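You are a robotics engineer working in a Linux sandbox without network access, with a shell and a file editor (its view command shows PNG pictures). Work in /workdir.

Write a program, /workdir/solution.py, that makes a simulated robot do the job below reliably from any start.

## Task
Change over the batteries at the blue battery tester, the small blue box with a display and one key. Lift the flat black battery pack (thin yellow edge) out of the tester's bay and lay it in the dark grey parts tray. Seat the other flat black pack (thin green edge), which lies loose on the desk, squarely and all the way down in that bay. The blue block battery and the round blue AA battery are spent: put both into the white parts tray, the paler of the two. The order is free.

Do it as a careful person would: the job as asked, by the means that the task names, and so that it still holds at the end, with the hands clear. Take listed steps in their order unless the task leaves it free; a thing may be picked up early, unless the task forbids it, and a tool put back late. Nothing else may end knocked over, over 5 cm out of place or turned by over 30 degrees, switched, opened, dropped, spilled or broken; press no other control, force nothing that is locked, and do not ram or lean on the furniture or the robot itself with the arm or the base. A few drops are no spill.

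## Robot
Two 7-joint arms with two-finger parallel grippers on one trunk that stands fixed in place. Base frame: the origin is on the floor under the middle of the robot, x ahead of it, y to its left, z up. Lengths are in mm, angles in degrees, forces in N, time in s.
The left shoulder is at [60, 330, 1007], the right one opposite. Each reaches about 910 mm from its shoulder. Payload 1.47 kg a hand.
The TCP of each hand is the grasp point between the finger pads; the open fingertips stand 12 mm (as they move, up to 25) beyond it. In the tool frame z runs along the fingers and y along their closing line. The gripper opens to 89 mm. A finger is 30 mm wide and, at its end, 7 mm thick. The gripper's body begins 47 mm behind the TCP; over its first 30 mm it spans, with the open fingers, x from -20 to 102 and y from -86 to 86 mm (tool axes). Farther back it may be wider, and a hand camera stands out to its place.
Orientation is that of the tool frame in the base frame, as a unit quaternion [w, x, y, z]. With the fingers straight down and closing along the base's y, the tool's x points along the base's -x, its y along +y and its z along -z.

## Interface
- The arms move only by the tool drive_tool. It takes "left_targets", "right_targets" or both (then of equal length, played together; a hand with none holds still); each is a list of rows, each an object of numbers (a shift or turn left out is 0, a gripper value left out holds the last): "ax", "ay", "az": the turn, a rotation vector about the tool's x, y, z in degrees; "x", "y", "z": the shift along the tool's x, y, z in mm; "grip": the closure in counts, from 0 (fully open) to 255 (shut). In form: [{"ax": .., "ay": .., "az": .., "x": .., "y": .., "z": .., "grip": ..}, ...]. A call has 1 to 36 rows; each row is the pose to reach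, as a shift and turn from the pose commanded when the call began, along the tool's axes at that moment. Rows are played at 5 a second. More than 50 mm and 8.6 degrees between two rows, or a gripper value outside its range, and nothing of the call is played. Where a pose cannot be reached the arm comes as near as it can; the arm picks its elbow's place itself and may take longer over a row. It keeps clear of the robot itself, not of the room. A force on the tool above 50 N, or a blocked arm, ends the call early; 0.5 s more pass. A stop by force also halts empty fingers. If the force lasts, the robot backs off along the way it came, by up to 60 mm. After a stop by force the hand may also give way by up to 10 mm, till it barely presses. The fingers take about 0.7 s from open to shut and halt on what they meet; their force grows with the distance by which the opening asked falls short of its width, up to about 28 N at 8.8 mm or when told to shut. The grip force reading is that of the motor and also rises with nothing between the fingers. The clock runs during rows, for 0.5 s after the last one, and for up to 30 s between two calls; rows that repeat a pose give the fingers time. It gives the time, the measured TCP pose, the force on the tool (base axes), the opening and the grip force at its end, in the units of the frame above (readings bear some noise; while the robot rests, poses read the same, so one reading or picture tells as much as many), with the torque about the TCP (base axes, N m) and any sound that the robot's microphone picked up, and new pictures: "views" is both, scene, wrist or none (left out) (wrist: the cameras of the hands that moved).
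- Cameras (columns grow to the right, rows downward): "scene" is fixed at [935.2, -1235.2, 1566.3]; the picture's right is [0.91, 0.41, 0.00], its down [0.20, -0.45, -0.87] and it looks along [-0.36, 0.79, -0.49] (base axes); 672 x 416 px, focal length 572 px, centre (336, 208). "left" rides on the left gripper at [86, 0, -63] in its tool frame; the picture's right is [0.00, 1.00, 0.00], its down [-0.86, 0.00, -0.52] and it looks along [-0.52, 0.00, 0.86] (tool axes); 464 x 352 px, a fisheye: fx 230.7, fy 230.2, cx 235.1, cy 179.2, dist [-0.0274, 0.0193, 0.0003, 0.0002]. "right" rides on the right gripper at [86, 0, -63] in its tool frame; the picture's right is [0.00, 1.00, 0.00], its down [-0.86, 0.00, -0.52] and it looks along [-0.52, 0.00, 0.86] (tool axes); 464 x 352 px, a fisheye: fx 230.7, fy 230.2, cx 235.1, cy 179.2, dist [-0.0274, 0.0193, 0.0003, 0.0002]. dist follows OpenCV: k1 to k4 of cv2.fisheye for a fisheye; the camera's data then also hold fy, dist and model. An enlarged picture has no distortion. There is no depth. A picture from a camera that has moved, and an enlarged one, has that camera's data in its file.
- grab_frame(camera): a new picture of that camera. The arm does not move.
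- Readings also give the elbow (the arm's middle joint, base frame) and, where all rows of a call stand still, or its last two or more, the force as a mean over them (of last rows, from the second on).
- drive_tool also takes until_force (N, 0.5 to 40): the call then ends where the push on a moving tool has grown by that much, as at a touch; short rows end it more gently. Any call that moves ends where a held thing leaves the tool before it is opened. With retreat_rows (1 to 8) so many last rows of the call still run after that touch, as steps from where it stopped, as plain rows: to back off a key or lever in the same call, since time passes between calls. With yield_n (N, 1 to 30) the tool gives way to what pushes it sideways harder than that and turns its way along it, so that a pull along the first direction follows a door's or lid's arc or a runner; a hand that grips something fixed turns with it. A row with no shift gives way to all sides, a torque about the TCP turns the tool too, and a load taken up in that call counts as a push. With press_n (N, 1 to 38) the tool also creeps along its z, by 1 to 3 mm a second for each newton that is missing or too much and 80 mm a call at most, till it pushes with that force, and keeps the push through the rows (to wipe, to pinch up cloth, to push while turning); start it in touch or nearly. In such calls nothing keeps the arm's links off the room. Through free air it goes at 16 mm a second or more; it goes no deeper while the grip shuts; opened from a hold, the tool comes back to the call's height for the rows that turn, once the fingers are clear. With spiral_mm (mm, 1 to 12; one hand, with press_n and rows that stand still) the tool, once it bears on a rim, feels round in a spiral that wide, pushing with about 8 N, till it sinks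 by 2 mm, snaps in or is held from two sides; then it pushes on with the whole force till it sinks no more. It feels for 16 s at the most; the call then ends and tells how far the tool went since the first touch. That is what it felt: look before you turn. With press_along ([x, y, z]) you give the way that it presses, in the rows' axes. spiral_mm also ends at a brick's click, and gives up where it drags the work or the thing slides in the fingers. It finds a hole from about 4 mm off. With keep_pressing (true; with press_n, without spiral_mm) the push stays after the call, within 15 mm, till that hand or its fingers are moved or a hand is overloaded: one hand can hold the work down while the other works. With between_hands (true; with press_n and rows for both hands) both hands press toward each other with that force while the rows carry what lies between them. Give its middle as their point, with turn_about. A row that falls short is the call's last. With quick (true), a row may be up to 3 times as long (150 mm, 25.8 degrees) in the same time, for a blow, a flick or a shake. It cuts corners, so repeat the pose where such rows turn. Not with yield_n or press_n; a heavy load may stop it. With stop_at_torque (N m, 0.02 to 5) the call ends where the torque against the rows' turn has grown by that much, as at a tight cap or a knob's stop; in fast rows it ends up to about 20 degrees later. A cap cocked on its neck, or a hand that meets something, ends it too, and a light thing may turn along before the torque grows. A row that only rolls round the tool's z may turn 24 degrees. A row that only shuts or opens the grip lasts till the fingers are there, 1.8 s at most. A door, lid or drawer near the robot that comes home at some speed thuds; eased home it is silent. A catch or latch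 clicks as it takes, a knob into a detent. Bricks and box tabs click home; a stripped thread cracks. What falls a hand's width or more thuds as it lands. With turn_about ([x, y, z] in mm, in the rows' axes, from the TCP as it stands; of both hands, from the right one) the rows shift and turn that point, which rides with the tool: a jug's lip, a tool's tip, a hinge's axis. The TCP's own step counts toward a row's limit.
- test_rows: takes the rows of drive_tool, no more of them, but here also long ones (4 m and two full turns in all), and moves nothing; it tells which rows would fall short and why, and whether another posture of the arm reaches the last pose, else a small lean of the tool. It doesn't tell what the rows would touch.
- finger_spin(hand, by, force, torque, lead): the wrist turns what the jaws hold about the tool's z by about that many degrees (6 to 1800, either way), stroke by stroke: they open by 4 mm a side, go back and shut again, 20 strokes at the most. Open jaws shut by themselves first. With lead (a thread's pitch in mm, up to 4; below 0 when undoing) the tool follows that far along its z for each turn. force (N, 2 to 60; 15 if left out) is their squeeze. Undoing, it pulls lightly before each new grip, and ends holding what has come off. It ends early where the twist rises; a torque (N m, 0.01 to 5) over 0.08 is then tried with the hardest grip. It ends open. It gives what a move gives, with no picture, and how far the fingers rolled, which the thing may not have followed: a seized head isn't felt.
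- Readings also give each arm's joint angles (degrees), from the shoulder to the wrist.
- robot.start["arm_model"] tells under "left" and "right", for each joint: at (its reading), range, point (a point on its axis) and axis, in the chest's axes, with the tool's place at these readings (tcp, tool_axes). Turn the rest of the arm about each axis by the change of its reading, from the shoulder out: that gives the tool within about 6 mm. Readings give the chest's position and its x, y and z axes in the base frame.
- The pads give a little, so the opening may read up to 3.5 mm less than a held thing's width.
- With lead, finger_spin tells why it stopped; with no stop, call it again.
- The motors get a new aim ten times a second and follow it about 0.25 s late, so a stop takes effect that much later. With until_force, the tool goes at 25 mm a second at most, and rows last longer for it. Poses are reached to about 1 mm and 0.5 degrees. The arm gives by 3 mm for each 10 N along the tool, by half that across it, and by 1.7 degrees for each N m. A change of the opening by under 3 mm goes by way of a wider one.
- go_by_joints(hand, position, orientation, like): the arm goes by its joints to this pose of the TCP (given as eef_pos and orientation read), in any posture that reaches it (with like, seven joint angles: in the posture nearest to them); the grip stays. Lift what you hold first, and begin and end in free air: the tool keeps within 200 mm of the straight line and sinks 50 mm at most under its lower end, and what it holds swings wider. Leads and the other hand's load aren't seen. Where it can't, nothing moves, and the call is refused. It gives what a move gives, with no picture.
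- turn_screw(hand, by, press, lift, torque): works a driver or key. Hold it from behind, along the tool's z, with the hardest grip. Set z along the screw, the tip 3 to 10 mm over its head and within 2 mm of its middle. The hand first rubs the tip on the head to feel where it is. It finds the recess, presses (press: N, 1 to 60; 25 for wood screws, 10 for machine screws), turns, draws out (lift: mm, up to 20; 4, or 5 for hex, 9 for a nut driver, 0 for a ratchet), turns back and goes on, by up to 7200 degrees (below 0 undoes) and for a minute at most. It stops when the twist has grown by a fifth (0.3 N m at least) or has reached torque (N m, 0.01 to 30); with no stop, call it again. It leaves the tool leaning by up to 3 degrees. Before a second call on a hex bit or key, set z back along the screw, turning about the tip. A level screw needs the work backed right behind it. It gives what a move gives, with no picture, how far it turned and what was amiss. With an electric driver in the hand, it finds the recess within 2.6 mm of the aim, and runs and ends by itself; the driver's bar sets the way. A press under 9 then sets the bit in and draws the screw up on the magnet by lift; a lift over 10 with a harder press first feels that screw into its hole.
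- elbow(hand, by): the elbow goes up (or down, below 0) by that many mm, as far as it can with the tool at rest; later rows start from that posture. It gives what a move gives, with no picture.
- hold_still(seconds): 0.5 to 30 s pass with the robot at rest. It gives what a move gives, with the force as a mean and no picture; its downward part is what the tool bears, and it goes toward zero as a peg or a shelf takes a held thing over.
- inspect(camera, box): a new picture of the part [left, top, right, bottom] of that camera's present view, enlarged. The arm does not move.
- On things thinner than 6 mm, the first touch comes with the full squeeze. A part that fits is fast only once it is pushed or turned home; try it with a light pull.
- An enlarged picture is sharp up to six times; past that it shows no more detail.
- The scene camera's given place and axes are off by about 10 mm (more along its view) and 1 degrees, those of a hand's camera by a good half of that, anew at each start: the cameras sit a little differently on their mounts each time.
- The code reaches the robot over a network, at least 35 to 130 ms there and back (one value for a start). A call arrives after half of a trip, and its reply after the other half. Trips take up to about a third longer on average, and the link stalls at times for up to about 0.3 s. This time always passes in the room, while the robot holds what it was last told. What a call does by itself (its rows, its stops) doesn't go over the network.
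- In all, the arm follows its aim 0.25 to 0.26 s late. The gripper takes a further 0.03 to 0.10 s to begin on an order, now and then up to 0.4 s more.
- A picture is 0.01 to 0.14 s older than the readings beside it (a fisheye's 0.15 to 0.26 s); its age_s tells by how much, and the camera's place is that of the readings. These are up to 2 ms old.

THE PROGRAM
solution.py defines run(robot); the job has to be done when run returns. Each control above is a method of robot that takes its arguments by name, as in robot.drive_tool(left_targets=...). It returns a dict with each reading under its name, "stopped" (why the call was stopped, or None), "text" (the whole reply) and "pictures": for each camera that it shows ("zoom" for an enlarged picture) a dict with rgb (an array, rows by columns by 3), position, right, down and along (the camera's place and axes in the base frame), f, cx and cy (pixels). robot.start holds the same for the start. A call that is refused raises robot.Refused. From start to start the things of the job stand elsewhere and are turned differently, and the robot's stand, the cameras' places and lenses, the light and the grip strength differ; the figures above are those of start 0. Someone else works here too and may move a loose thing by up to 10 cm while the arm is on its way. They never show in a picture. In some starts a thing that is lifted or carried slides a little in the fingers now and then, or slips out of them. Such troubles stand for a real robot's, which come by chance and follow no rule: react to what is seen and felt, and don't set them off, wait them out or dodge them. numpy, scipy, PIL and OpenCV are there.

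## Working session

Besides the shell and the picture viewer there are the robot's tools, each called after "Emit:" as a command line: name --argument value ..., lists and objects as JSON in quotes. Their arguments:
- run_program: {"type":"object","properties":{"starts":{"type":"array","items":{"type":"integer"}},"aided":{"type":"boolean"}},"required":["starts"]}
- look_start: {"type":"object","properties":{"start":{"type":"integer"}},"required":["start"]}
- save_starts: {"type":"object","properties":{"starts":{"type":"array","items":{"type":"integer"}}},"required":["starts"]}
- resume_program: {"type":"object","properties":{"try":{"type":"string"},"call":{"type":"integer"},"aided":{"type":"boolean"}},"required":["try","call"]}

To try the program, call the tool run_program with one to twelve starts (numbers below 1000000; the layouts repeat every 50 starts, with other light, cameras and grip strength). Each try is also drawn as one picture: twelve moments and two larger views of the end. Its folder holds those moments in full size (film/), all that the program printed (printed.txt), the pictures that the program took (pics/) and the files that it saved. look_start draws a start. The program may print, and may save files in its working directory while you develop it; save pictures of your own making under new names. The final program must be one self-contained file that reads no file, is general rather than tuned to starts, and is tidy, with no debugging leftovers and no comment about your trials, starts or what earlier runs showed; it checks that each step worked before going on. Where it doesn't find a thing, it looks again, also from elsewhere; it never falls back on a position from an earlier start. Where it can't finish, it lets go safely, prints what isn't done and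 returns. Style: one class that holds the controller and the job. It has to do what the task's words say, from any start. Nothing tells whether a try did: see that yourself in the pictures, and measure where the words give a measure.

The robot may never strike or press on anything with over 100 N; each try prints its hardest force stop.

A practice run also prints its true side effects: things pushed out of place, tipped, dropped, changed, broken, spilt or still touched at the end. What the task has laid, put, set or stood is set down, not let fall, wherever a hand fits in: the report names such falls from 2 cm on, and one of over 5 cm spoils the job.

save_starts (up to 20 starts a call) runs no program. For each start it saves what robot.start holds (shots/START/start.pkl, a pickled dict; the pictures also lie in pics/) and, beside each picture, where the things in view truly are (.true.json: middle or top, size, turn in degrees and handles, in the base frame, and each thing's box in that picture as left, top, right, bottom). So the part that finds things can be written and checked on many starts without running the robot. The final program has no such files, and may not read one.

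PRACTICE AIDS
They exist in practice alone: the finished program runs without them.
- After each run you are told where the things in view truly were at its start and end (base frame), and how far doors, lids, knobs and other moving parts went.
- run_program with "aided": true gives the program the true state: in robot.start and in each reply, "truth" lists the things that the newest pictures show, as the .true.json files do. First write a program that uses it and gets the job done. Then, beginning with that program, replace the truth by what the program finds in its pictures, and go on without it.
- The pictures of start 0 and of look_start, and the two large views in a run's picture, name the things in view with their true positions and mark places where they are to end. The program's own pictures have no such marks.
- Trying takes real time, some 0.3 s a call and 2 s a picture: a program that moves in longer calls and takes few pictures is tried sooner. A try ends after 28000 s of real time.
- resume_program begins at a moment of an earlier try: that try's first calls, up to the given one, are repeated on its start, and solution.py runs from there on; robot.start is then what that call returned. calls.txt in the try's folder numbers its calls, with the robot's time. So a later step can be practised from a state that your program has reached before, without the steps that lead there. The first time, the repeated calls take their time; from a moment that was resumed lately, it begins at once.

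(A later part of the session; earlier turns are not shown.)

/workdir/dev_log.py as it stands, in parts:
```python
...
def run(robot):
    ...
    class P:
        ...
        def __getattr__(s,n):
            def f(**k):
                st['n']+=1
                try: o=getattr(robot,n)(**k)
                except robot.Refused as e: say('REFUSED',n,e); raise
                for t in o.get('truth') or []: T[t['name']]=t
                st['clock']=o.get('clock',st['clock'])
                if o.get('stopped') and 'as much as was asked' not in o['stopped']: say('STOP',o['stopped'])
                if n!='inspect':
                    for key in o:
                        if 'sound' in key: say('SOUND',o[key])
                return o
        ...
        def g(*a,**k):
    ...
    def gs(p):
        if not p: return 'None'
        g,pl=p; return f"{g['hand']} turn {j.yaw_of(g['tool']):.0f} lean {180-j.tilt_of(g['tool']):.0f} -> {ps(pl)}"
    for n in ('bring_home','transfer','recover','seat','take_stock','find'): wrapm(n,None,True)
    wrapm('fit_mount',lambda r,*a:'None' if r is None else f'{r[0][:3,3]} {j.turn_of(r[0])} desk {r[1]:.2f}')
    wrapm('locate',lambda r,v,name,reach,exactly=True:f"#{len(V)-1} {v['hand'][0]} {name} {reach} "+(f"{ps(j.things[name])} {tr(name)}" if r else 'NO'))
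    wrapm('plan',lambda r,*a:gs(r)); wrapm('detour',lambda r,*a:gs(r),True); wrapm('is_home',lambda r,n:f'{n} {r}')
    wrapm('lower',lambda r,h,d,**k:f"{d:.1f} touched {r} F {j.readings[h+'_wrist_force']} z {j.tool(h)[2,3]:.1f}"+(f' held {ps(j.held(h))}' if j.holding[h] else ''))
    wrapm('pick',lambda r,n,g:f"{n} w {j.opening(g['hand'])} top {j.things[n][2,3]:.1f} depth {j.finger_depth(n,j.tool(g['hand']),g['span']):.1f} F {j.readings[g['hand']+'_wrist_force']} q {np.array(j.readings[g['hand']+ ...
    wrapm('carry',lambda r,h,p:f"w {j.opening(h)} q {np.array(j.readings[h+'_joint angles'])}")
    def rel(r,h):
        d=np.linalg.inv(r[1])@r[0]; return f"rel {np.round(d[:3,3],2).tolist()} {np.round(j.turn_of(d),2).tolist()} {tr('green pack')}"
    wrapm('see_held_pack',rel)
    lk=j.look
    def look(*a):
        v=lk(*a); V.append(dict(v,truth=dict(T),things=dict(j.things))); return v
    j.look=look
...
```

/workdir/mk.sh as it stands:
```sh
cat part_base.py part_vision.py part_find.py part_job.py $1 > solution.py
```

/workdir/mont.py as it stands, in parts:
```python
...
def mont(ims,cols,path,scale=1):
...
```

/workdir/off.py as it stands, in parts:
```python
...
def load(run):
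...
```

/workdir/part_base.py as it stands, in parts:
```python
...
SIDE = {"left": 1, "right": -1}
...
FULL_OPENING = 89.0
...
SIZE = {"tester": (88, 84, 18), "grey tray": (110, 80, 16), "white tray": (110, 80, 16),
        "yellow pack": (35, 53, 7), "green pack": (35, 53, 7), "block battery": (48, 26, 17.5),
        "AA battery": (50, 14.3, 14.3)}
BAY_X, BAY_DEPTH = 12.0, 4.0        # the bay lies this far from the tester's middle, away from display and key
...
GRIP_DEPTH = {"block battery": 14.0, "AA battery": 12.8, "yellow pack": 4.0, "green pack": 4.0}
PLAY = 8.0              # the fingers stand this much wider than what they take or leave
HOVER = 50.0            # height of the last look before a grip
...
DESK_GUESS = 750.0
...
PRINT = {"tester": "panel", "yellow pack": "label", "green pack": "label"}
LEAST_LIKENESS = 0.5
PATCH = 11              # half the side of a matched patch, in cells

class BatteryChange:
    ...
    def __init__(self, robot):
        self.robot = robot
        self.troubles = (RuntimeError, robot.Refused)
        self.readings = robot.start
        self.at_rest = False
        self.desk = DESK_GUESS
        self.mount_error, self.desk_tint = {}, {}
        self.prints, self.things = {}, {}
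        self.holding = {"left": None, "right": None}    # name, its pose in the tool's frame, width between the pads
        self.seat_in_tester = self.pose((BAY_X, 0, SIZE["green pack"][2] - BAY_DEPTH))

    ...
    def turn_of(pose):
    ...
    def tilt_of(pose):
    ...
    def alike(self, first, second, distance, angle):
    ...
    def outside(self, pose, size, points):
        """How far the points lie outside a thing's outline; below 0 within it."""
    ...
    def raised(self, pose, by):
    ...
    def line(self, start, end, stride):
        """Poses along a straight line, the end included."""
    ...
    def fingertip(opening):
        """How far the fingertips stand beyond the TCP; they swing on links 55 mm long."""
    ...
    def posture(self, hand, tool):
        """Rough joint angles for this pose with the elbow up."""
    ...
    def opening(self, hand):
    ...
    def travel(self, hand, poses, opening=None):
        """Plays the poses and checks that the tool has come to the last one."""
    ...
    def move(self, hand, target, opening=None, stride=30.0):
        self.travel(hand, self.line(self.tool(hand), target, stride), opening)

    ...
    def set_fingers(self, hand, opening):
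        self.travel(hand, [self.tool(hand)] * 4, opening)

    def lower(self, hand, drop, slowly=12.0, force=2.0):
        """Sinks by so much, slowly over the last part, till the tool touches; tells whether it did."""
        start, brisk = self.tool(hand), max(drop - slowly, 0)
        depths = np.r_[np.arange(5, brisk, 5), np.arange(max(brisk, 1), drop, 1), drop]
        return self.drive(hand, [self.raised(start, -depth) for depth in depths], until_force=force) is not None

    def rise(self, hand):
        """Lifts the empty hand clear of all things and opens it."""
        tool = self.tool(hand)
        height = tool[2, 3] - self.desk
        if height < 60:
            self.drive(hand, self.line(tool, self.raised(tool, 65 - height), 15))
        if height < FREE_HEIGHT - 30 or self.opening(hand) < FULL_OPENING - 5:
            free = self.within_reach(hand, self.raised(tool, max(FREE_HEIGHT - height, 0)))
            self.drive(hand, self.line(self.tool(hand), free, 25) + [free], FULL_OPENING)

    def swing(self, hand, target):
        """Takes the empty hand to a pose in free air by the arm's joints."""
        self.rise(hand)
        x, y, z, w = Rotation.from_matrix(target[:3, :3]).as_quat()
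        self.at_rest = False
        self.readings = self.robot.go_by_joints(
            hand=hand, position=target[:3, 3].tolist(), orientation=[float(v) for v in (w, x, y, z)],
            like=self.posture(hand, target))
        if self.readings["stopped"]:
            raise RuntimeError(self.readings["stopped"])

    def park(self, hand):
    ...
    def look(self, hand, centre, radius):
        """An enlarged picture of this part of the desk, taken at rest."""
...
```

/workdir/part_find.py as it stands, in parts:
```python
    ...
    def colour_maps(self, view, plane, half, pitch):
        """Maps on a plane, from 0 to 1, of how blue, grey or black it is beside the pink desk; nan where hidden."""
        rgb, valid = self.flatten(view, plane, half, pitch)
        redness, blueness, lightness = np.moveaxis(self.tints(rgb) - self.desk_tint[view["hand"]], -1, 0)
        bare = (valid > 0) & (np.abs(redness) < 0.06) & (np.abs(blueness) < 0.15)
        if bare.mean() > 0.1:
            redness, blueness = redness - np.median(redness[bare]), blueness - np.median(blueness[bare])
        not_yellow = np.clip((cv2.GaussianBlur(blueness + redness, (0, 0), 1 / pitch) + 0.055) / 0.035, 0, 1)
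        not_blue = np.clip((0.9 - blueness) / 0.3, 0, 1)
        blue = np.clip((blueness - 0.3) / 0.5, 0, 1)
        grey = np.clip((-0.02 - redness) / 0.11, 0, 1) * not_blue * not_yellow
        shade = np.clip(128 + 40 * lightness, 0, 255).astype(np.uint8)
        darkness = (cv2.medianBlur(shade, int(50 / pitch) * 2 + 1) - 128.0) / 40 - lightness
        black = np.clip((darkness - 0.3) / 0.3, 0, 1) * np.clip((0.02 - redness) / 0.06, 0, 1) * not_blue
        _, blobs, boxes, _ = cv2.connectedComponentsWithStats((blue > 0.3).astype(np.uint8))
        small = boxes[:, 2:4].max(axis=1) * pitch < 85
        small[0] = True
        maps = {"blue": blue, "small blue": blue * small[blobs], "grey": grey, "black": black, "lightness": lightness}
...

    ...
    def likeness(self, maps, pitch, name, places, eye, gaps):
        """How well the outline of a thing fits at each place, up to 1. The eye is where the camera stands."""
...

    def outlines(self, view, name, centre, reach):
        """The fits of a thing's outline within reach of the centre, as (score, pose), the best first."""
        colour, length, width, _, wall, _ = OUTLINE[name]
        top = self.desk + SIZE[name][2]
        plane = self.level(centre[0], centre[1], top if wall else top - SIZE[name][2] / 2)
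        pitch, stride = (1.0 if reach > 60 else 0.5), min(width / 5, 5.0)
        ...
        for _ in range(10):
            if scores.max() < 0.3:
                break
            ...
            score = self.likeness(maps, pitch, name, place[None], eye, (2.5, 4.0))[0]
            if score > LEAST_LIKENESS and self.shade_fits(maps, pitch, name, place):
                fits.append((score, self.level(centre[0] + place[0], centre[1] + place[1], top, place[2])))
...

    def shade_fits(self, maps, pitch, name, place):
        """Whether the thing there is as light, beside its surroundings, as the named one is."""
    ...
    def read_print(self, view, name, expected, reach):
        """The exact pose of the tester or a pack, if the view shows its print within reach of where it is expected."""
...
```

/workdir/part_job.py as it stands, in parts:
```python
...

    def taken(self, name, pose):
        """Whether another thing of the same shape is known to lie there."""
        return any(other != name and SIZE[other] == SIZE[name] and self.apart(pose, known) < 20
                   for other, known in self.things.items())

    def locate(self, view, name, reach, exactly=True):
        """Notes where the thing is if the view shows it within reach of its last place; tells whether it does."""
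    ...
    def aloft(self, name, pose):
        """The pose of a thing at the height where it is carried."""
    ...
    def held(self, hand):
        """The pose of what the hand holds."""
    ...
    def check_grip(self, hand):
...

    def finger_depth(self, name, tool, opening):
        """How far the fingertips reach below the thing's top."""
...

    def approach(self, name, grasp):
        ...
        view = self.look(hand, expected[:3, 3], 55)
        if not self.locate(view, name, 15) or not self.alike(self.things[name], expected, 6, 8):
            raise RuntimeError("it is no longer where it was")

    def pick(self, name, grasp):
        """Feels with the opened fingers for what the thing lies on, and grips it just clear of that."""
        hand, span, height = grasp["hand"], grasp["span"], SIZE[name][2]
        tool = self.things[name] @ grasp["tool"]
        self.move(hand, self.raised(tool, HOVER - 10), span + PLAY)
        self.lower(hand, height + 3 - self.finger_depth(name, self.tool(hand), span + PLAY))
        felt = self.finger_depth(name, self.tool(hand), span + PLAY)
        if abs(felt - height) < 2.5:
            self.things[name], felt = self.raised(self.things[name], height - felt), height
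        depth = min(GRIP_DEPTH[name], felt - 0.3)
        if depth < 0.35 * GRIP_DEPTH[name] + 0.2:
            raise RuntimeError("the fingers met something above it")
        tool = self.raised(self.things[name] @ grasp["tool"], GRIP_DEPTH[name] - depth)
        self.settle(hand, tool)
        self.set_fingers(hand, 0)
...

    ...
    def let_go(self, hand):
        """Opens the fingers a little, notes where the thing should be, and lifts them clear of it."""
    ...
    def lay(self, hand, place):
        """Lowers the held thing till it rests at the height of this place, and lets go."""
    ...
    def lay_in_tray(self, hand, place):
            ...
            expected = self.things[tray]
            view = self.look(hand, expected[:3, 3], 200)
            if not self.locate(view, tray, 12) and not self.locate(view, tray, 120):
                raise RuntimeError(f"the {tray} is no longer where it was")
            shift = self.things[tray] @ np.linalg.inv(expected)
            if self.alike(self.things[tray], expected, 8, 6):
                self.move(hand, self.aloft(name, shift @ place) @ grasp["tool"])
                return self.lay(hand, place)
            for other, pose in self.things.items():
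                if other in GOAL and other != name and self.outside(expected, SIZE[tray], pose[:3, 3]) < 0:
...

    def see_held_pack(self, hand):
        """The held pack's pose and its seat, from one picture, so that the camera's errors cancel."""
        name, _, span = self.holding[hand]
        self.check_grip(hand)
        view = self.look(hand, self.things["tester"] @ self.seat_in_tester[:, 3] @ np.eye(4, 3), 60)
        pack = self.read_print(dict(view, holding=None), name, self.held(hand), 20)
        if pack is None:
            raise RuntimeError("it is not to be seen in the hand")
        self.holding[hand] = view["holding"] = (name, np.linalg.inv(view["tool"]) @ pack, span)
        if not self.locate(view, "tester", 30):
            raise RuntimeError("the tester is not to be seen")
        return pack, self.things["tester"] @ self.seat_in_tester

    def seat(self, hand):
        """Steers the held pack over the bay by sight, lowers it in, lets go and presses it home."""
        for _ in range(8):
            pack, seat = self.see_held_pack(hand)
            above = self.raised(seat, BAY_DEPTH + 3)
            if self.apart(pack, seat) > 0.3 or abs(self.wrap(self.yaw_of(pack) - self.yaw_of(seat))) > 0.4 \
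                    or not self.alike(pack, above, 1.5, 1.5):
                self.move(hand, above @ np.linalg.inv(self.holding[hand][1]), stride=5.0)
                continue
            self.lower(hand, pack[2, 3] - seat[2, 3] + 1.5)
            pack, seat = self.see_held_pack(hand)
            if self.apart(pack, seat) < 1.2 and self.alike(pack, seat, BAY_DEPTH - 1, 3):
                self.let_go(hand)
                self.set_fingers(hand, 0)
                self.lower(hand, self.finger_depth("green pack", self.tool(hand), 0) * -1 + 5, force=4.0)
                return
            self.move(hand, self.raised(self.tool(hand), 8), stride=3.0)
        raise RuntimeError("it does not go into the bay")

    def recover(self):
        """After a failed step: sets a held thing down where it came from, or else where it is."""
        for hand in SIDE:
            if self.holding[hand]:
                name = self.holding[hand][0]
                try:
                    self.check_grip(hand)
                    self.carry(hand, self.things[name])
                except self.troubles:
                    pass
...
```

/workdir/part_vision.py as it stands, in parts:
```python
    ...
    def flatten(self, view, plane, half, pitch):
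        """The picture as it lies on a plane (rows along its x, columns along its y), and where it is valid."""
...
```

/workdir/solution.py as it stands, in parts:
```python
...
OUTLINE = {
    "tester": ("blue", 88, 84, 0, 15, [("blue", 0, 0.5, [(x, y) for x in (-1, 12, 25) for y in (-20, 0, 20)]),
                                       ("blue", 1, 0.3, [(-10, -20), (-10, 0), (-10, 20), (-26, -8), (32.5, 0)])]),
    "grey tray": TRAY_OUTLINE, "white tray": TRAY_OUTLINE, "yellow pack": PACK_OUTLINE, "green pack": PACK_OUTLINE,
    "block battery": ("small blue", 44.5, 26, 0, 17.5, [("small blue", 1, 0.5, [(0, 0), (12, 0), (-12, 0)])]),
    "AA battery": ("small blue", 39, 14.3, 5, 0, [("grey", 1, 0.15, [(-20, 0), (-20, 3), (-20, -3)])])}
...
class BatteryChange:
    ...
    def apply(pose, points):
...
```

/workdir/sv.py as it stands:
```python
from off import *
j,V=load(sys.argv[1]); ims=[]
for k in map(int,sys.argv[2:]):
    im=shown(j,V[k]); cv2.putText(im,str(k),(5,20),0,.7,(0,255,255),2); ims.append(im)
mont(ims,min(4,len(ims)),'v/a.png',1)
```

Emit:
run_program --starts '[51]' --aided true

```text
start 51: the program ran to its end; ended at 97 s after 68 calls; force stops 0; side effects: none; picture: runs/011_start51/film.png
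truly, at the start (base frame, mm): yellow-edged battery pack middle [732.0, -100.0, 767.0], turned -90.0 degrees; grey parts tray top [547.0, -208.0, 751.0], turned 10.0 degrees; green-edged battery pack middle [512.0, -106.0, 753.0], turned -54.0 degrees; battery tester bay top [732.0, -100.0, 764.0], turned -90.0 degrees; block battery middle [616.0, 200.0, 759.0], turned -90.0 degrees; white parts tray top [473.0, 123.0, 751.0], turned -107.0 degrees; aa battery middle [636.0, 84.0, 757.0], turned 17.0 degrees; parts tray middle [473.0, 123.0, 758.0], turned -107.0 degrees; parts tray middle [547.0, -208.0, 758.0], turned 10.0 degrees; test key middle [695.0, -124.0, 768.0], slid to -0.0 (shut 0.0, open 2.0); thumb stick middle [726.0, 226.0, 781.0], turned to 0.0 degrees (shut 0.0, open 20.0); battery tester middle [720.0, -100.0, 759.0], turned -90.0 degrees; ribbon cable middle [754.0, 204.0, 773.0], turned to 0.1 degrees (shut 0.0, open 50.0); pair of tweezers middle [732.0, 51.0, 755.0], turned -134.0 degrees; ribbon loop middle [771.0, 194.0, 776.0], turned to -0.0 degrees (shut 0.0, open 50.0); red circuit board middle [715.0, -320.0, 753.0], turned -90.0 degrees
truly, at the end (base frame, mm): yellow-edged battery pack middle [732.0, -100.0, 767.0], turned -90.0 degrees; grey parts tray top [547.0, -208.0, 751.0], turned 10.0 degrees; green-edged battery pack middle [512.0, -106.0, 753.0], turned -54.0 degrees; battery tester bay top [732.0, -100.0, 764.0], turned -90.0 degrees; block battery middle [616.0, 200.0, 759.0], turned -90.0 degrees; white parts tray top [473.0, 123.0, 751.0], turned -107.0 degrees; aa battery middle [636.0, 84.0, 757.0], turned 17.0 degrees; battery tester middle [720.0, -100.0, 759.0], turned -90.0 degrees; test key middle [695.0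, -124.0, 768.0], slid to -0.0 (shut 0.0, open 2.0); tweezer leg middle [728.0, 38.0, 755.0], turned to -0.0 degrees (shut 0.0, open 4.0); pair of tweezers middle [732.0, 51.0, 755.0], turned -134.0 degrees; inner frame middle [793.0, 57.0, 757.0], turned -123.0 degrees; swivel cap middle [779.0, 99.0, 758.0], turned to -0.0 degrees (shut 0.0, open 360.0); parts tray middle [547.0, -208.0, 758.0], turned 10.0 degrees; red circuit board middle [715.0, -320.0, 753.0], turned -90.0 degrees; small button middle [872.0, 77.0, 753.0], turned -90.0 degrees
truly, parts that move: test key slides from 0 (shut) to 2 (open) mm: -0 at the start, -0 to -0 on the way, -0 at the end; thumb stick turns from 0 (shut) to 20 (open) degrees: 0 at the start, 0 to 0 on the way, 0 at the end; ribbon cable turns from 0 (shut) to 50 (open) degrees: 0.1 at the start, 0.1 to 0.1 on the way, 0.1 at the end; ribbon loop turns from 0 (shut) to 50 (open) degrees: -0 at the start, -0 to -0 on the way, -0 at the end; tweezer leg turns from 0 (shut) to 4 (open) degrees: -0 at the start, -0 to -0 on the way, -0 at the end; swivel cap turns from 0 (shut) to 360 (open) degrees: -0 at the start, -0 to -0 on the way, -0 at the end
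```

```bash
cd /workdir; cat runs/011_start51/log.txt
```

```text
zero err [-0.24 -0.2  -0.35] [-0.1   0.   -0.12] then [-0.02 -0.    0.1 ] [21.4 47.7 -2.4 68.9 -2.3 53.9 21.1]
zero err [-0.26 -0.2  -0.25] [-0.1   0.   -0.12] then [ 0.12  0.   -0.08] [21.4 47.7 -2.4 68.9 -2.3 53.9 21.1]
zero err [-0.26 -0.2  -0.25] [-0.1   0.   -0.12] then [0. 0. 0.] [21.4 47.7 -2.4 68.9 -2.3 53.9 21.1]
zero err [-0.24 -0.2  -0.35] [-0.1   0.   -0.12] then [0. 0. 0.] [21.4 47.7 -2.4 68.9 -2.3 53.9 21.1]
x0.3 err [-0.56 -0.2  -0.25] [-0.1   0.   -0.12] then [0. 0. 0.] [21.4 47.7 -2.4 68.9 -2.3 53.9 21.1]
x0.3 err [-0.84 -0.2  -0.35] [-0.1   0.   -0.12] then [-0.02 -0.    0.1 ] [21.4 47.7 -2.4 68.9 -2.3 53.9 21.1]
x0.3 err [-0.59  0.7  -0.04] [-0.1   0.   -0.12] then [-0.  0.  0.] [21.3 47.8 -2.4 68.8 -2.3 53.9 21. ]
x-0.3 err [-0.88 -0.4  -0.15] [-0.1   0.   -0.12] then [0.1  0.1  0.02] [21.4 47.8 -2.4 68.9 -2.3 53.9 21.1]
x-0.3 err [-0.48 -0.3  -0.13] [-0.1   0.   -0.12] then [ 0. -0.  0.] [21.4 47.8 -2.4 68.9 -2.3 53.9 21.1]
x-0.3 err [-0.71 -0.1  -0.02] [-0.1   0.11 -0.12] then [-0.19 -0.2   0.47] [21.4 47.6 -2.4 69.2 -2.3 53.7 21.1]
y0.3 err [-0.88 -0.6   0.35] [-0.1   0.   -0.12] then [ 0. -0.  0.] [21.4 47.6 -2.4 69.2 -2.3 53.7 21.1]
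y0.3 err [-0.4   0.1   0.54] [-0.1   0.   -0.12] then [ 0.08  0.   -1.  ] [21.3 47.6 -2.4 69.1 -2.3 53.8 21. ]
y0.3 err [-0.32 -0.2  -0.46] [-0.1   0.   -0.12] then [-0.  0.  0.] [21.3 47.6 -2.4 69.1 -2.3 53.8 21. ]
y-0.3 err [-0.32  0.1  -0.46] [-0.1   0.   -0.12] then [-0.  0.  0.] [21.3 47.6 -2.4 69.1 -2.3 53.8 21. ]
y-0.3 err [-0.32  0.4  -0.46] [-0.1   0.   -0.12] then [-0.  0.  0.] [21.3 47.6 -2.4 69.1 -2.3 53.8 21. ]
y-0.3 err [-0.06 -0.7  -0.22] [-0.1   0.   -0.12] then [0. 0. 0.] [21.4 47.8 -2.3 68.8 -2.3 54.  21.1]
z8 err [-1.    0.38  0.46] [-0.1   0.   -0.12] then [ 0.17 -0.1  -0.38] [21.3 48.5 -2.3 69.  -2.3 53.1 21.1]
z-8 err [-0.1  -0.3  -0.02] [-0.1   0.   -0.12] then [-0.04  0.1   0.2 ] [21.4 47.8 -2.3 68.9 -2.3 53.9 21.1]
z8 err [0.02 0.18 0.43] [-0.1   0.   -0.12] then [-0.08 -0.1  -0.12] [21.3 48.6 -2.3 68.8 -2.3 53.2 21.1]
z-8 err [-0.17 -0.6   0.38] [-0.1   0.   -0.12] then [-0.13 -0.    0.18] [21.4 47.8 -2.3 68.8 -2.3 53.9 21.1]
z8 err [-0.33 -0.22  0.68] [-0.1   0.   -0.12] then [ 0.13 -0.1  -0.18] [21.3 48.7 -2.3 68.7 -2.3 53.2 21.1]
z-8 err [-1.17 -0.1   0.3 ] [-0.1   0.   -0.12] then [-0.02 -0.    0.1 ] [21.4 47.6 -2.3 69.3 -2.3 53.7 21.1]
uz8 err [-0.34 -0.02  0.78] [-0.1   0.   -0.12] then [ 0.12  0.   -0.08] [21.3 48.7 -2.3 68.8 -2.3 53.2 21.1]
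uz-8 err [ 0.24 -0.8   0.35] [-0.1   0.   -0.12] then [-0.17  0.1   0.38] [21.4 47.9 -2.3 68.7 -2.3 53.9 21.1]
uz8 err [-1.02  0.68  0.56] [-0.1   0.   -0.12] then [ 0.27 -0.1  -0.36] [21.3 48.5 -2.3 69.  -2.3 53.  21.1]
uz-8 err [-0.96 -0.1   0.24] [-0.1   0.   -0.12] then [ 0.12  0.   -0.08] [21.4 47.7 -2.3 69.2 -2.3 53.8 21.1]
grip err [-0.84 -0.1   0.15] [-0.1   0.   -0.12] then [0. 0. 0.] [21.4 47.7 -2.3 69.2 -2.3 53.8 21.1]
grip err [-0.84 -0.1   0.15] [-0.1   0.   -0.12] then [0. 0. 0.] [21.4 47.7 -2.3 69.2 -2.3 53.8 21.1]
grip err [-0.84 -0.1   0.15] [-0.1   0.   -0.12] then [0. 0. 0.] [21.4 47.7 -2.3 69.2 -2.3 53.8 21.1]
x3 err [-0.84 -0.4  -0.12] [-0.1   0.   -0.12] then [0. 0. 0.] [21.3 48.3 -2.3 67.9 -2.3 54.4 21. ]
x-3 err [-0.78  0.1   0.98] [-0.1   0.   -0.12] then [-0.13 -0.    0.18] [21.4 47.6 -2.3 69.3 -2.3 53.6 21.1]
x3 err [-1.08  0.4   0.65] [-0.1   0.   -0.12] then [-0.  0.  0.] [21.3 48.3 -2.3 68.  -2.3 54.3 21. ]
x-3 err [-0.17  0.4   0.38] [-0.1   0.   -0.12] then [ 0.02  0.   -0.1 ] [21.3 47.7 -2.3 69.  -2.3 53.8 21.1]
```

```bash
cd /workdir
cat > t4.py <<'E'
from off import *
j,V=load('010'); ims=[]
for k,name in ((25,'block battery'),(40,'AA battery'),(31,'white tray'),(41,'white tray')):
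    v=V[k]; P=v['things'][name]
    m=j.colour_maps(v,P,90,.4); c=OUTLINE[name][0]
    ims.append(np.nan_to_num(m[c]*255,nan=100).astype(np.uint8)[::-1,::-1])
    ims.append(np.clip(j.flatten(v,P,90,.4)[0]*1.3,0,255).astype(np.uint8)[::-1,::-1,::-1])
    eye=j.apply(np.linalg.inv(P),v['camera'][:3,3])
    print(k,j.likeness(m,.4,name,np.zeros((1,3)),eye,(2.5,4.)),eye)
mont(ims,4,'v/a.png',1)
E
python3 t4.py; grep -n "tester.*true \[72[12]" runs/010_start51/log.txt | head -2 | cut -c1-150; grep -B3 -A12 -m1 "pick yellow" runs/010_start51/log.txt | cut -c1-200
```

```text
25 [0.5] [ 83.02   1.86 124.24]
40 [0.88] [ 82.93   1.43 124.16]
31 [0.92] [ 20.5  -82.93 105.36]
41 [0.9] [-19.18 -80.68 104.94]
275:405  542.5     locate #103 r tester 15 [720.1 -99.  768.2] yaw -0.2 tilt 0.0 true [721.0, -100.0, 759.0] yaw -90.0 tilt 0 z [750.0, 768.0] 
276:406  542.5     locate #104 r tester 20 [720.  -99.2 768.5] yaw -0.2 tilt 0.0 true [721.0, -100.0, 759.0] yaw -90.0 tilt 0 z [750.0, 768.0] 
300  397.7   transfer yellow pack
300  397.7     plan right turn 0 lean 9 -> [ 547.5 -207.8  758.1] yaw -80.1 tilt 0.0 
305  406.6     locate #80 r yellow pack 15 [731.6 -99.8 771.2] yaw -0.0 tilt 0.0 true [732.0, -100.0, 767.0] yaw -90.0 tilt 0 z [764.0, 771.0] 
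305  406.6     pick yellow pack
307  411.3       lower 46.9 touched True F [-0.9, -0.5, 0.5] z 790.8 
311  415.9     pick yellow pack w 51.9 top 771.2 depth 1.8 F [-0.1, -1.0, 0.0] q [20.4 54.9 -1.3 65.5 -2.6 51.3 21.3] 
313  420.8     carry w 51.9 q [ 39.4  21.2 -23.8 119.9  -0.5  42.   97.5] 
315  422.0     locate #81 r grey tray 12 [ 545.8 -202.2  766.1] yaw 9.9 tilt 0.0 true [547.0, -208.0, 751.0] yaw 10.0 tilt None z None 
317  426.4     lower 35.3 touched True F [0.8, -0.8, 0.5] z 781.3 held [ 547.  -202.2  759.9] yaw -80.1 tilt 0.3 
319  429.4   find grey tray
324  435.4     locate #82 r yellow pack 15 [ 546.4 -201.9  758.4] yaw -79.6 tilt 0.0 true [547.0, -203.0, 755.0] yaw -170.0 tilt 0 z [751.0, 758.0] 
324  435.4     locate #82 r green pack 15 [ 511.5 -105.2  757.1] yaw 36.3 tilt 0.0 true [512.0, -106.0, 753.0] yaw -54.0 tilt 0 z [750.0, 757.0] 
324  435.4     locate #82 r grey tray 15 [ 546.7 -207.4  766.1] yaw 10.0 tilt 0.0 true [547.0, -208.0, 751.0] yaw 10.0 tilt None z None 
325  435.4     locate #83 r grey tray 20 [ 546.4 -207.4  766.1] yaw 10.0 tilt 0.0 true [547.0, -208.0, 751.0] yaw 10.0 tilt None z None 
325  435.4   find yellow pack
326  435.4     locate #84 r grey tray 15 [ 546.8 -207.2  766.1] yaw 10.0 tilt 0.0 true [547.0, -208.0, 751.0] yaw 10.0 tilt None z None 
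```

View /workdir/v/a.png

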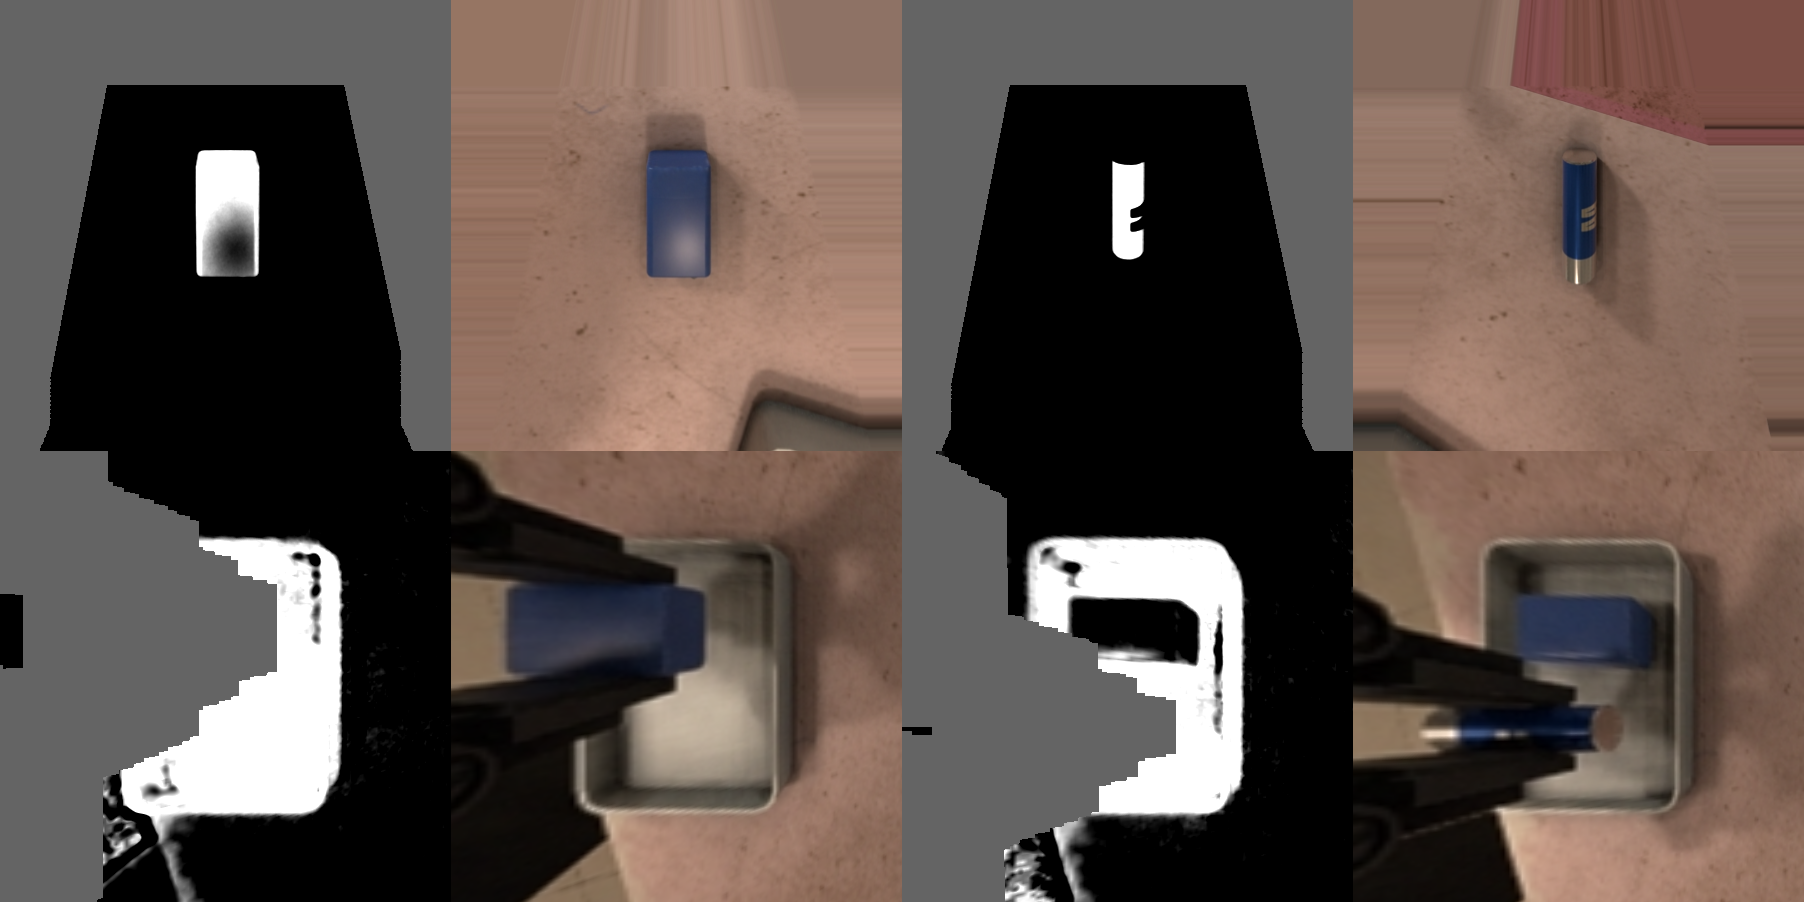

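```bash
cd /workdir && cat > ed.py <<'E'
def sub(f,*pairs):
    s=open(f).read()
    for a,b in zip(pairs[::2],pairs[1::2]):
        assert s.count(a)==1,(f,s.count(a),a)
        s=s.replace(a,b)
    open(f,'w').write(s)
def method(f,name,new):
    import re
    s=open(f).read()
    m=re.search(r'(    @staticmethod\n)?    def '+name+r'\(.*?(?=\n    def |\n    @static|\n    # ---|\n\ndef |\Z)',s,re.S)
    assert m,name
    s=s[:m.start()]+(new.strip('\n')+'\n' if new else '')+s[m.end()+(0 if new else 1):]
    open(f,'w').write(s)
E
python3 - <<'E'
from ed import *
B,V,F,J='part_base.py','part_vision.py','part_find.py','part_job.py'
sub(B,'''        self.at_rest = False
        self.desk = DESK_GUESS''','''        self.at_rest = False
        self.aim = {hand: self.tool(hand) for hand in SIDE}
        self.aim_readings = dict.fromkeys(SIDE, 1)
        self.desk = DESK_GUESS''',
'LEAST_LIKENESS = 0.5\n','')
method(B,'drive','''
    def note_aim(self, hand, asked):
        """Rows start from the commanded pose, which the arm misses a little; it is averaged over the last moves."""
        tool = self.tool(hand)
        if asked is None or not self.alike(asked, tool, 2.5, 1.5):
            self.aim[hand], self.aim_readings[hand] = tool, 1
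        else:
            count = self.aim_readings[hand] = min(self.aim_readings[hand] + 1, 5)
            miss = np.linalg.inv(asked) @ tool
            self.aim[hand] = asked @ self.pose(miss[:3, 3] / count, self.turn_of(miss) / count)

    def drive(self, hand, poses, opening=None, **options):
        """Plays the poses as rows; returns why the robot stopped early, or None."""
        self.at_rest = False
        grip = {} if opening is None else {"grip": float(np.clip(255 * (1 - opening / FULL_OPENING), 0, 255))}
        for first in range(0, len(poses), 24):
            some = poses[first:first + 24]
            steps = [np.linalg.inv(self.aim[hand]) @ pose for pose in some]
            rows = [dict(zip(("x", "y", "z", "ax", "ay", "az"), map(float, (*step[:3, 3], *self.turn_of(step)))), **grip)
                    for step in steps]
            self.readings = self.robot.drive_tool(**{hand + "_targets": rows}, **options)
            if self.readings["stopped"]:
                self.note_aim(hand, None)
                return self.readings["stopped"]
            if not all(np.allclose(step, np.eye(4)) for step in steps):
                self.note_aim(hand, some[-1])
        return None
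''')
method(B,'settle','')
sub(B,'self.travel(hand, self.line(self.tool(hand), target, stride), opening)','self.travel(hand, self.line(self.aim[hand], target, stride), opening)',
'self.travel(hand, [self.tool(hand)] * 4, opening)','self.drive(hand, [self.aim[hand]] * 5, opening)',
'start, brisk = self.tool(hand), max','start, brisk = self.aim[hand], max',
'''            like=self.posture(hand, target))
''','''            like=self.posture(hand, target))
        self.aim_readings[hand] = 1
        self.note_aim(hand, target)
''')
sub(F,'blue = np.clip((blueness - 0.3) / 0.5, 0, 1)','blue = np.clip((blueness - 0.3) / 0.4, 0, 1)',
'''    def outlines(self, view, name, centre, reach):
        """The fits of a thing's outline within reach of the centre, as (score, pose), the best first."""''','''    def outlines(self, view, name, centre, reach):
        """The fits of a thing's outline within reach of the centre, as (score, pose), the best first.

        The wider the search, the better a fit has to be; in the widest the trays are told apart by their shade.
        """''',
'            if scores.max() < 0.3:','            if scores.max() < 0.25:',
'if score > LEAST_LIKENESS and self.shade_fits(maps, pitch, name, place):','if score > (0.5 if reach > 30 else 0.35) and (reach < 200 or self.shade_fits(maps, pitch, name, place)):')
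method(J,'taken','''
    def taken(self, name, pose):
        """Whether another thing of the same colour is known to lie there."""
        return any(other != name and OUTLINE[other][0] == OUTLINE[name][0]
                   and self.outside(known, SIZE[other], pose[:3, 3]) < 2 for other, known in self.things.items())
''')
method(J,'finger_depth','''
    def finger_depth(self, hand, pose, opening):
        """How far the fingertips, at this opening, reach below the top of a thing at this pose."""
        corners = [(x, y * (opening / 2 + 7), self.fingertip(opening)) for x in (-15, 15) for y in (-1, 1)]
        return -self.apply(np.linalg.inv(pose) @ self.tool(hand), corners)[:, 2].min()
''')
sub(J,'''            raise RuntimeError("it is no longer where it was")
''','''            raise RuntimeError("it is no longer where it was")
        if name not in PRINT:
            self.things[name] = expected    # an outline is measured better from straight above
''','not self.alike(self.things[name], expected, 6, 8)','not self.alike(self.things[name], expected, 7, 8)')
method(J,'pick','''
    def pick(self, name, grasp):
        """Lowers the opened fingers round the thing, no deeper than they feel room, and grips it."""
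        hand, span, pose, depth = grasp["hand"], grasp["span"], self.things[name], GRIP_DEPTH[name]
        self.move(hand, self.raised(pose @ grasp["tool"], HOVER - 10), span + PLAY)
        if self.lower(hand, depth + 1 - self.finger_depth(hand, pose, span + PLAY)):
            depth = min(depth, self.finger_depth(hand, pose, span + PLAY) + 0.6)
        if depth < 0.45 * GRIP_DEPTH[name]:
            raise RuntimeError("the fingers met something beside it")
        self.move(hand, self.raised(pose @ grasp["tool"], GRIP_DEPTH[name] - depth))
        self.set_fingers(hand, 0)
        self.holding[hand] = (name, np.linalg.inv(self.tool(hand)) @ pose, span)
        self.check_grip(hand)
''')
sub(J,'''        tool = self.tool(hand)
        self.drive(hand, [tool] * 4, max(span, self.opening(hand)) + PLAY)
        self.drive(hand, self.line(tool, self.raised(tool, 20), 5))
''','''        self.set_fingers(hand, max(span, self.opening(hand)) + PLAY)
        self.drive(hand, self.line(self.aim[hand], self.raised(self.aim[hand], 20), 5))
''','''            view = self.look(hand, expected[:3, 3], 200)
            if not self.locate(view, tray, 12) and not self.locate(view, tray, 120):
                raise RuntimeError(f"the {tray} is no longer where it was")
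            shift = self.things[tray] @ np.linalg.inv(expected)
            if self.alike(self.things[tray], expected, 8, 6):
                self.move(hand, self.aloft(name, shift @ place) @ grasp["tool"])
                return self.lay(hand, place)
''','''            if self.locate(self.look(hand, expected[:3, 3], 100), tray, 12) \\
                    and self.alike(self.things[tray], expected, 8, 6):
                self.things[tray] = expected
                return self.lay(hand, place)
            if not self.locate(self.look(hand, expected[:3, 3], 220), tray, 120):
                raise RuntimeError(f"the {tray} is no longer where it was")
            shift = self.things[tray] @ np.linalg.inv(expected)
''')
method(J,'see_held_pack','''
    def see_held_pack(self, hand):
        """The held pack's pose and its seat, from one picture, so that the camera's errors cancel."""
        name, _, span = self.holding[hand]
        self.check_grip(hand)
        view = dict(self.look(hand, self.apply(self.things["tester"], (BAY_X, 0, 0)), 60), holding=None)
        pack = self.read_print(view, name, self.held(hand), 20)
        if pack is None:
            raise RuntimeError("it is not to be seen in the hand")
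        self.holding[hand] = (name, np.linalg.inv(view["tool"]) @ pack, span)
        if not self.locate(view, "tester", 30):
            raise RuntimeError("the tester is not to be seen")
        return pack, self.things["tester"] @ self.seat_in_tester
''')
method(J,'seat','''
    def seat(self, hand):
        """Steers the held pack over the bay by sight, lowers it in, lets go and presses it home."""
        pack, seat = self.see_held_pack(hand)
        for tries in range(8):
            above = self.raised(seat, BAY_DEPTH + 3) @ np.linalg.inv(self.holding[hand][1])
            higher = self.raised(above, 4)
            self.travel(hand, self.line(self.aim[hand], higher, 5) + [above])
            pack, seat = self.see_held_pack(hand)
            if not self.fits_bay(pack, seat, 0.6 + 0.1 * tries):
                continue
            self.lower(hand, pack[2, 3] - seat[2, 3] + 1.5)
            pack, seat = self.see_held_pack(hand)
            fingers_down = self.finger_depth(hand, seat, self.opening(hand)) > self.seat_in_tester[2, 3] - 1.3
            if self.fits_bay(pack, seat, 1.5) and (fingers_down or pack[2, 3] - seat[2, 3] < BAY_DEPTH - 2):
                self.let_go(hand)
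                self.set_fingers(hand, 0)
                self.lower(hand, 4 - self.finger_depth(hand, seat, 0), force=4.0)
                return
            self.move(hand, self.raised(self.aim[hand], 8), stride=3.0)
        raise RuntimeError("it does not go into the bay")

    def fits_bay(self, pack, seat, tolerance):
        """Whether the pack is level and none of its corners is farther than this beside its place in the bay."""
        corners = np.array([(x, y, 0) for x in (-0.5, 0.5) for y in (-0.5, 0.5)]) * SIZE["green pack"]
        miss = self.apply(np.linalg.inv(seat) @ pack, corners) - corners
        return np.abs(miss[:, :2]).max() < tolerance and self.tilt_of(pack) < 3
''')
sub('dev_log.py',"j.finger_depth(n,j.tool(g['hand']),g['span'])","j.finger_depth(g['hand'],j.things[n],g['span'])",
"                st['n']+=1\n","                st['n']+=1\n                if st['n']>750: raise KeyError('dev cap')\n")
E
sh mk.sh dev_log.py; python3 -c "import solution"; python3 t.py | tail -18
```

```text
103 |teste 0.87  |green 0.83  |grey  0.86  |AA ba 0.95  |block 0.97  |white 0.73  2.9
 65 |teste 0.88  |green 0.61 (0.55, 837, -106) |grey  0.94  |AA ba 0.85  |block 0.97  |white 0.72  2.6
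106 |teste 0.87  |green 0.94  |grey  0.77  |AA ba 0.86  |block 0.98  |white 0.95  2.6
113 |teste 0.90  |green 0.86 (0.71, 786, -106) |grey  0.93  |AA ba 0.92  |block 0.97  |white 0.89  2.7
131 |teste 0.83  |green 0.83 (0.68, 786, -50) |grey  0.57  |AA ba 0.91  |block 1.00  |white 0.83  2.5
149 |teste 0.91  |green 0.79 (0.63, 788, -104) |grey  0.66  |AA ba 0.96  |block 0.98  |white 0.90  2.8
 72 |teste 0.88  |green 0.86  |grey  0.92  |AA ba 0.89  |block 0.97  |white 0.87  2.3
 80 |teste 0.90  |green 0.71 (0.51, 788, -155) |grey  0.94  |AA ba 0.92  |block 0.99  |white 0.90  2.5
 88 |teste 0.78  |green 0.81 (0.65, 840, -52) |grey  0.89  |AA ba 0.94  |block 0.99  |white 0.74  2.1
 91 |teste 0.87  |green 0.77 (0.57, 733, -157) |grey  0.91  |AA ba 0.92  |block 0.98  |white 0.77  2.5
 96 |teste 0.81  |green 0.79 (0.51, 840, -52) |grey  0.95  |AA ba 0.92  |block 0.98  |white 0.97 (0.51, 887, 226) 2.0
 98 |teste 0.86  |green 0.86 (0.54, 838, -160) |grey  0.98  |AA ba 0.95  |block 0.97  |white 0.79  2.2
tester score 0.77 mean [-0.09 -0.23 -0.43] max wide [1.52 1.61 1.48] near [1.47 1.64 1.68]
green pack score 0.67 mean [-0.43 -0.34 -0.58] max wide [1.63 1.61 4.21] near [1.64 1.23 2.03]
grey tray score 0.65 mean [ 0.5   0.07 -0.36] max wide [1.2  1.07 1.48] near [1.38 1.21 1.48]
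AA battery score 0.86 mean [0.82 0.12 0.16] max wide [1.29 0.72 1.38] near [1.36 0.57 1.52]
block battery score 1.0 mean [2.  0.  0.2] max wide [2.38 0.74 1.48] near [2.41 0.52 1.64]
white tray score 0.67 mean [-0.02  0.01  0.19] max wide [0.55 0.6  1.06] near [0.54 0.61 1.34]
```

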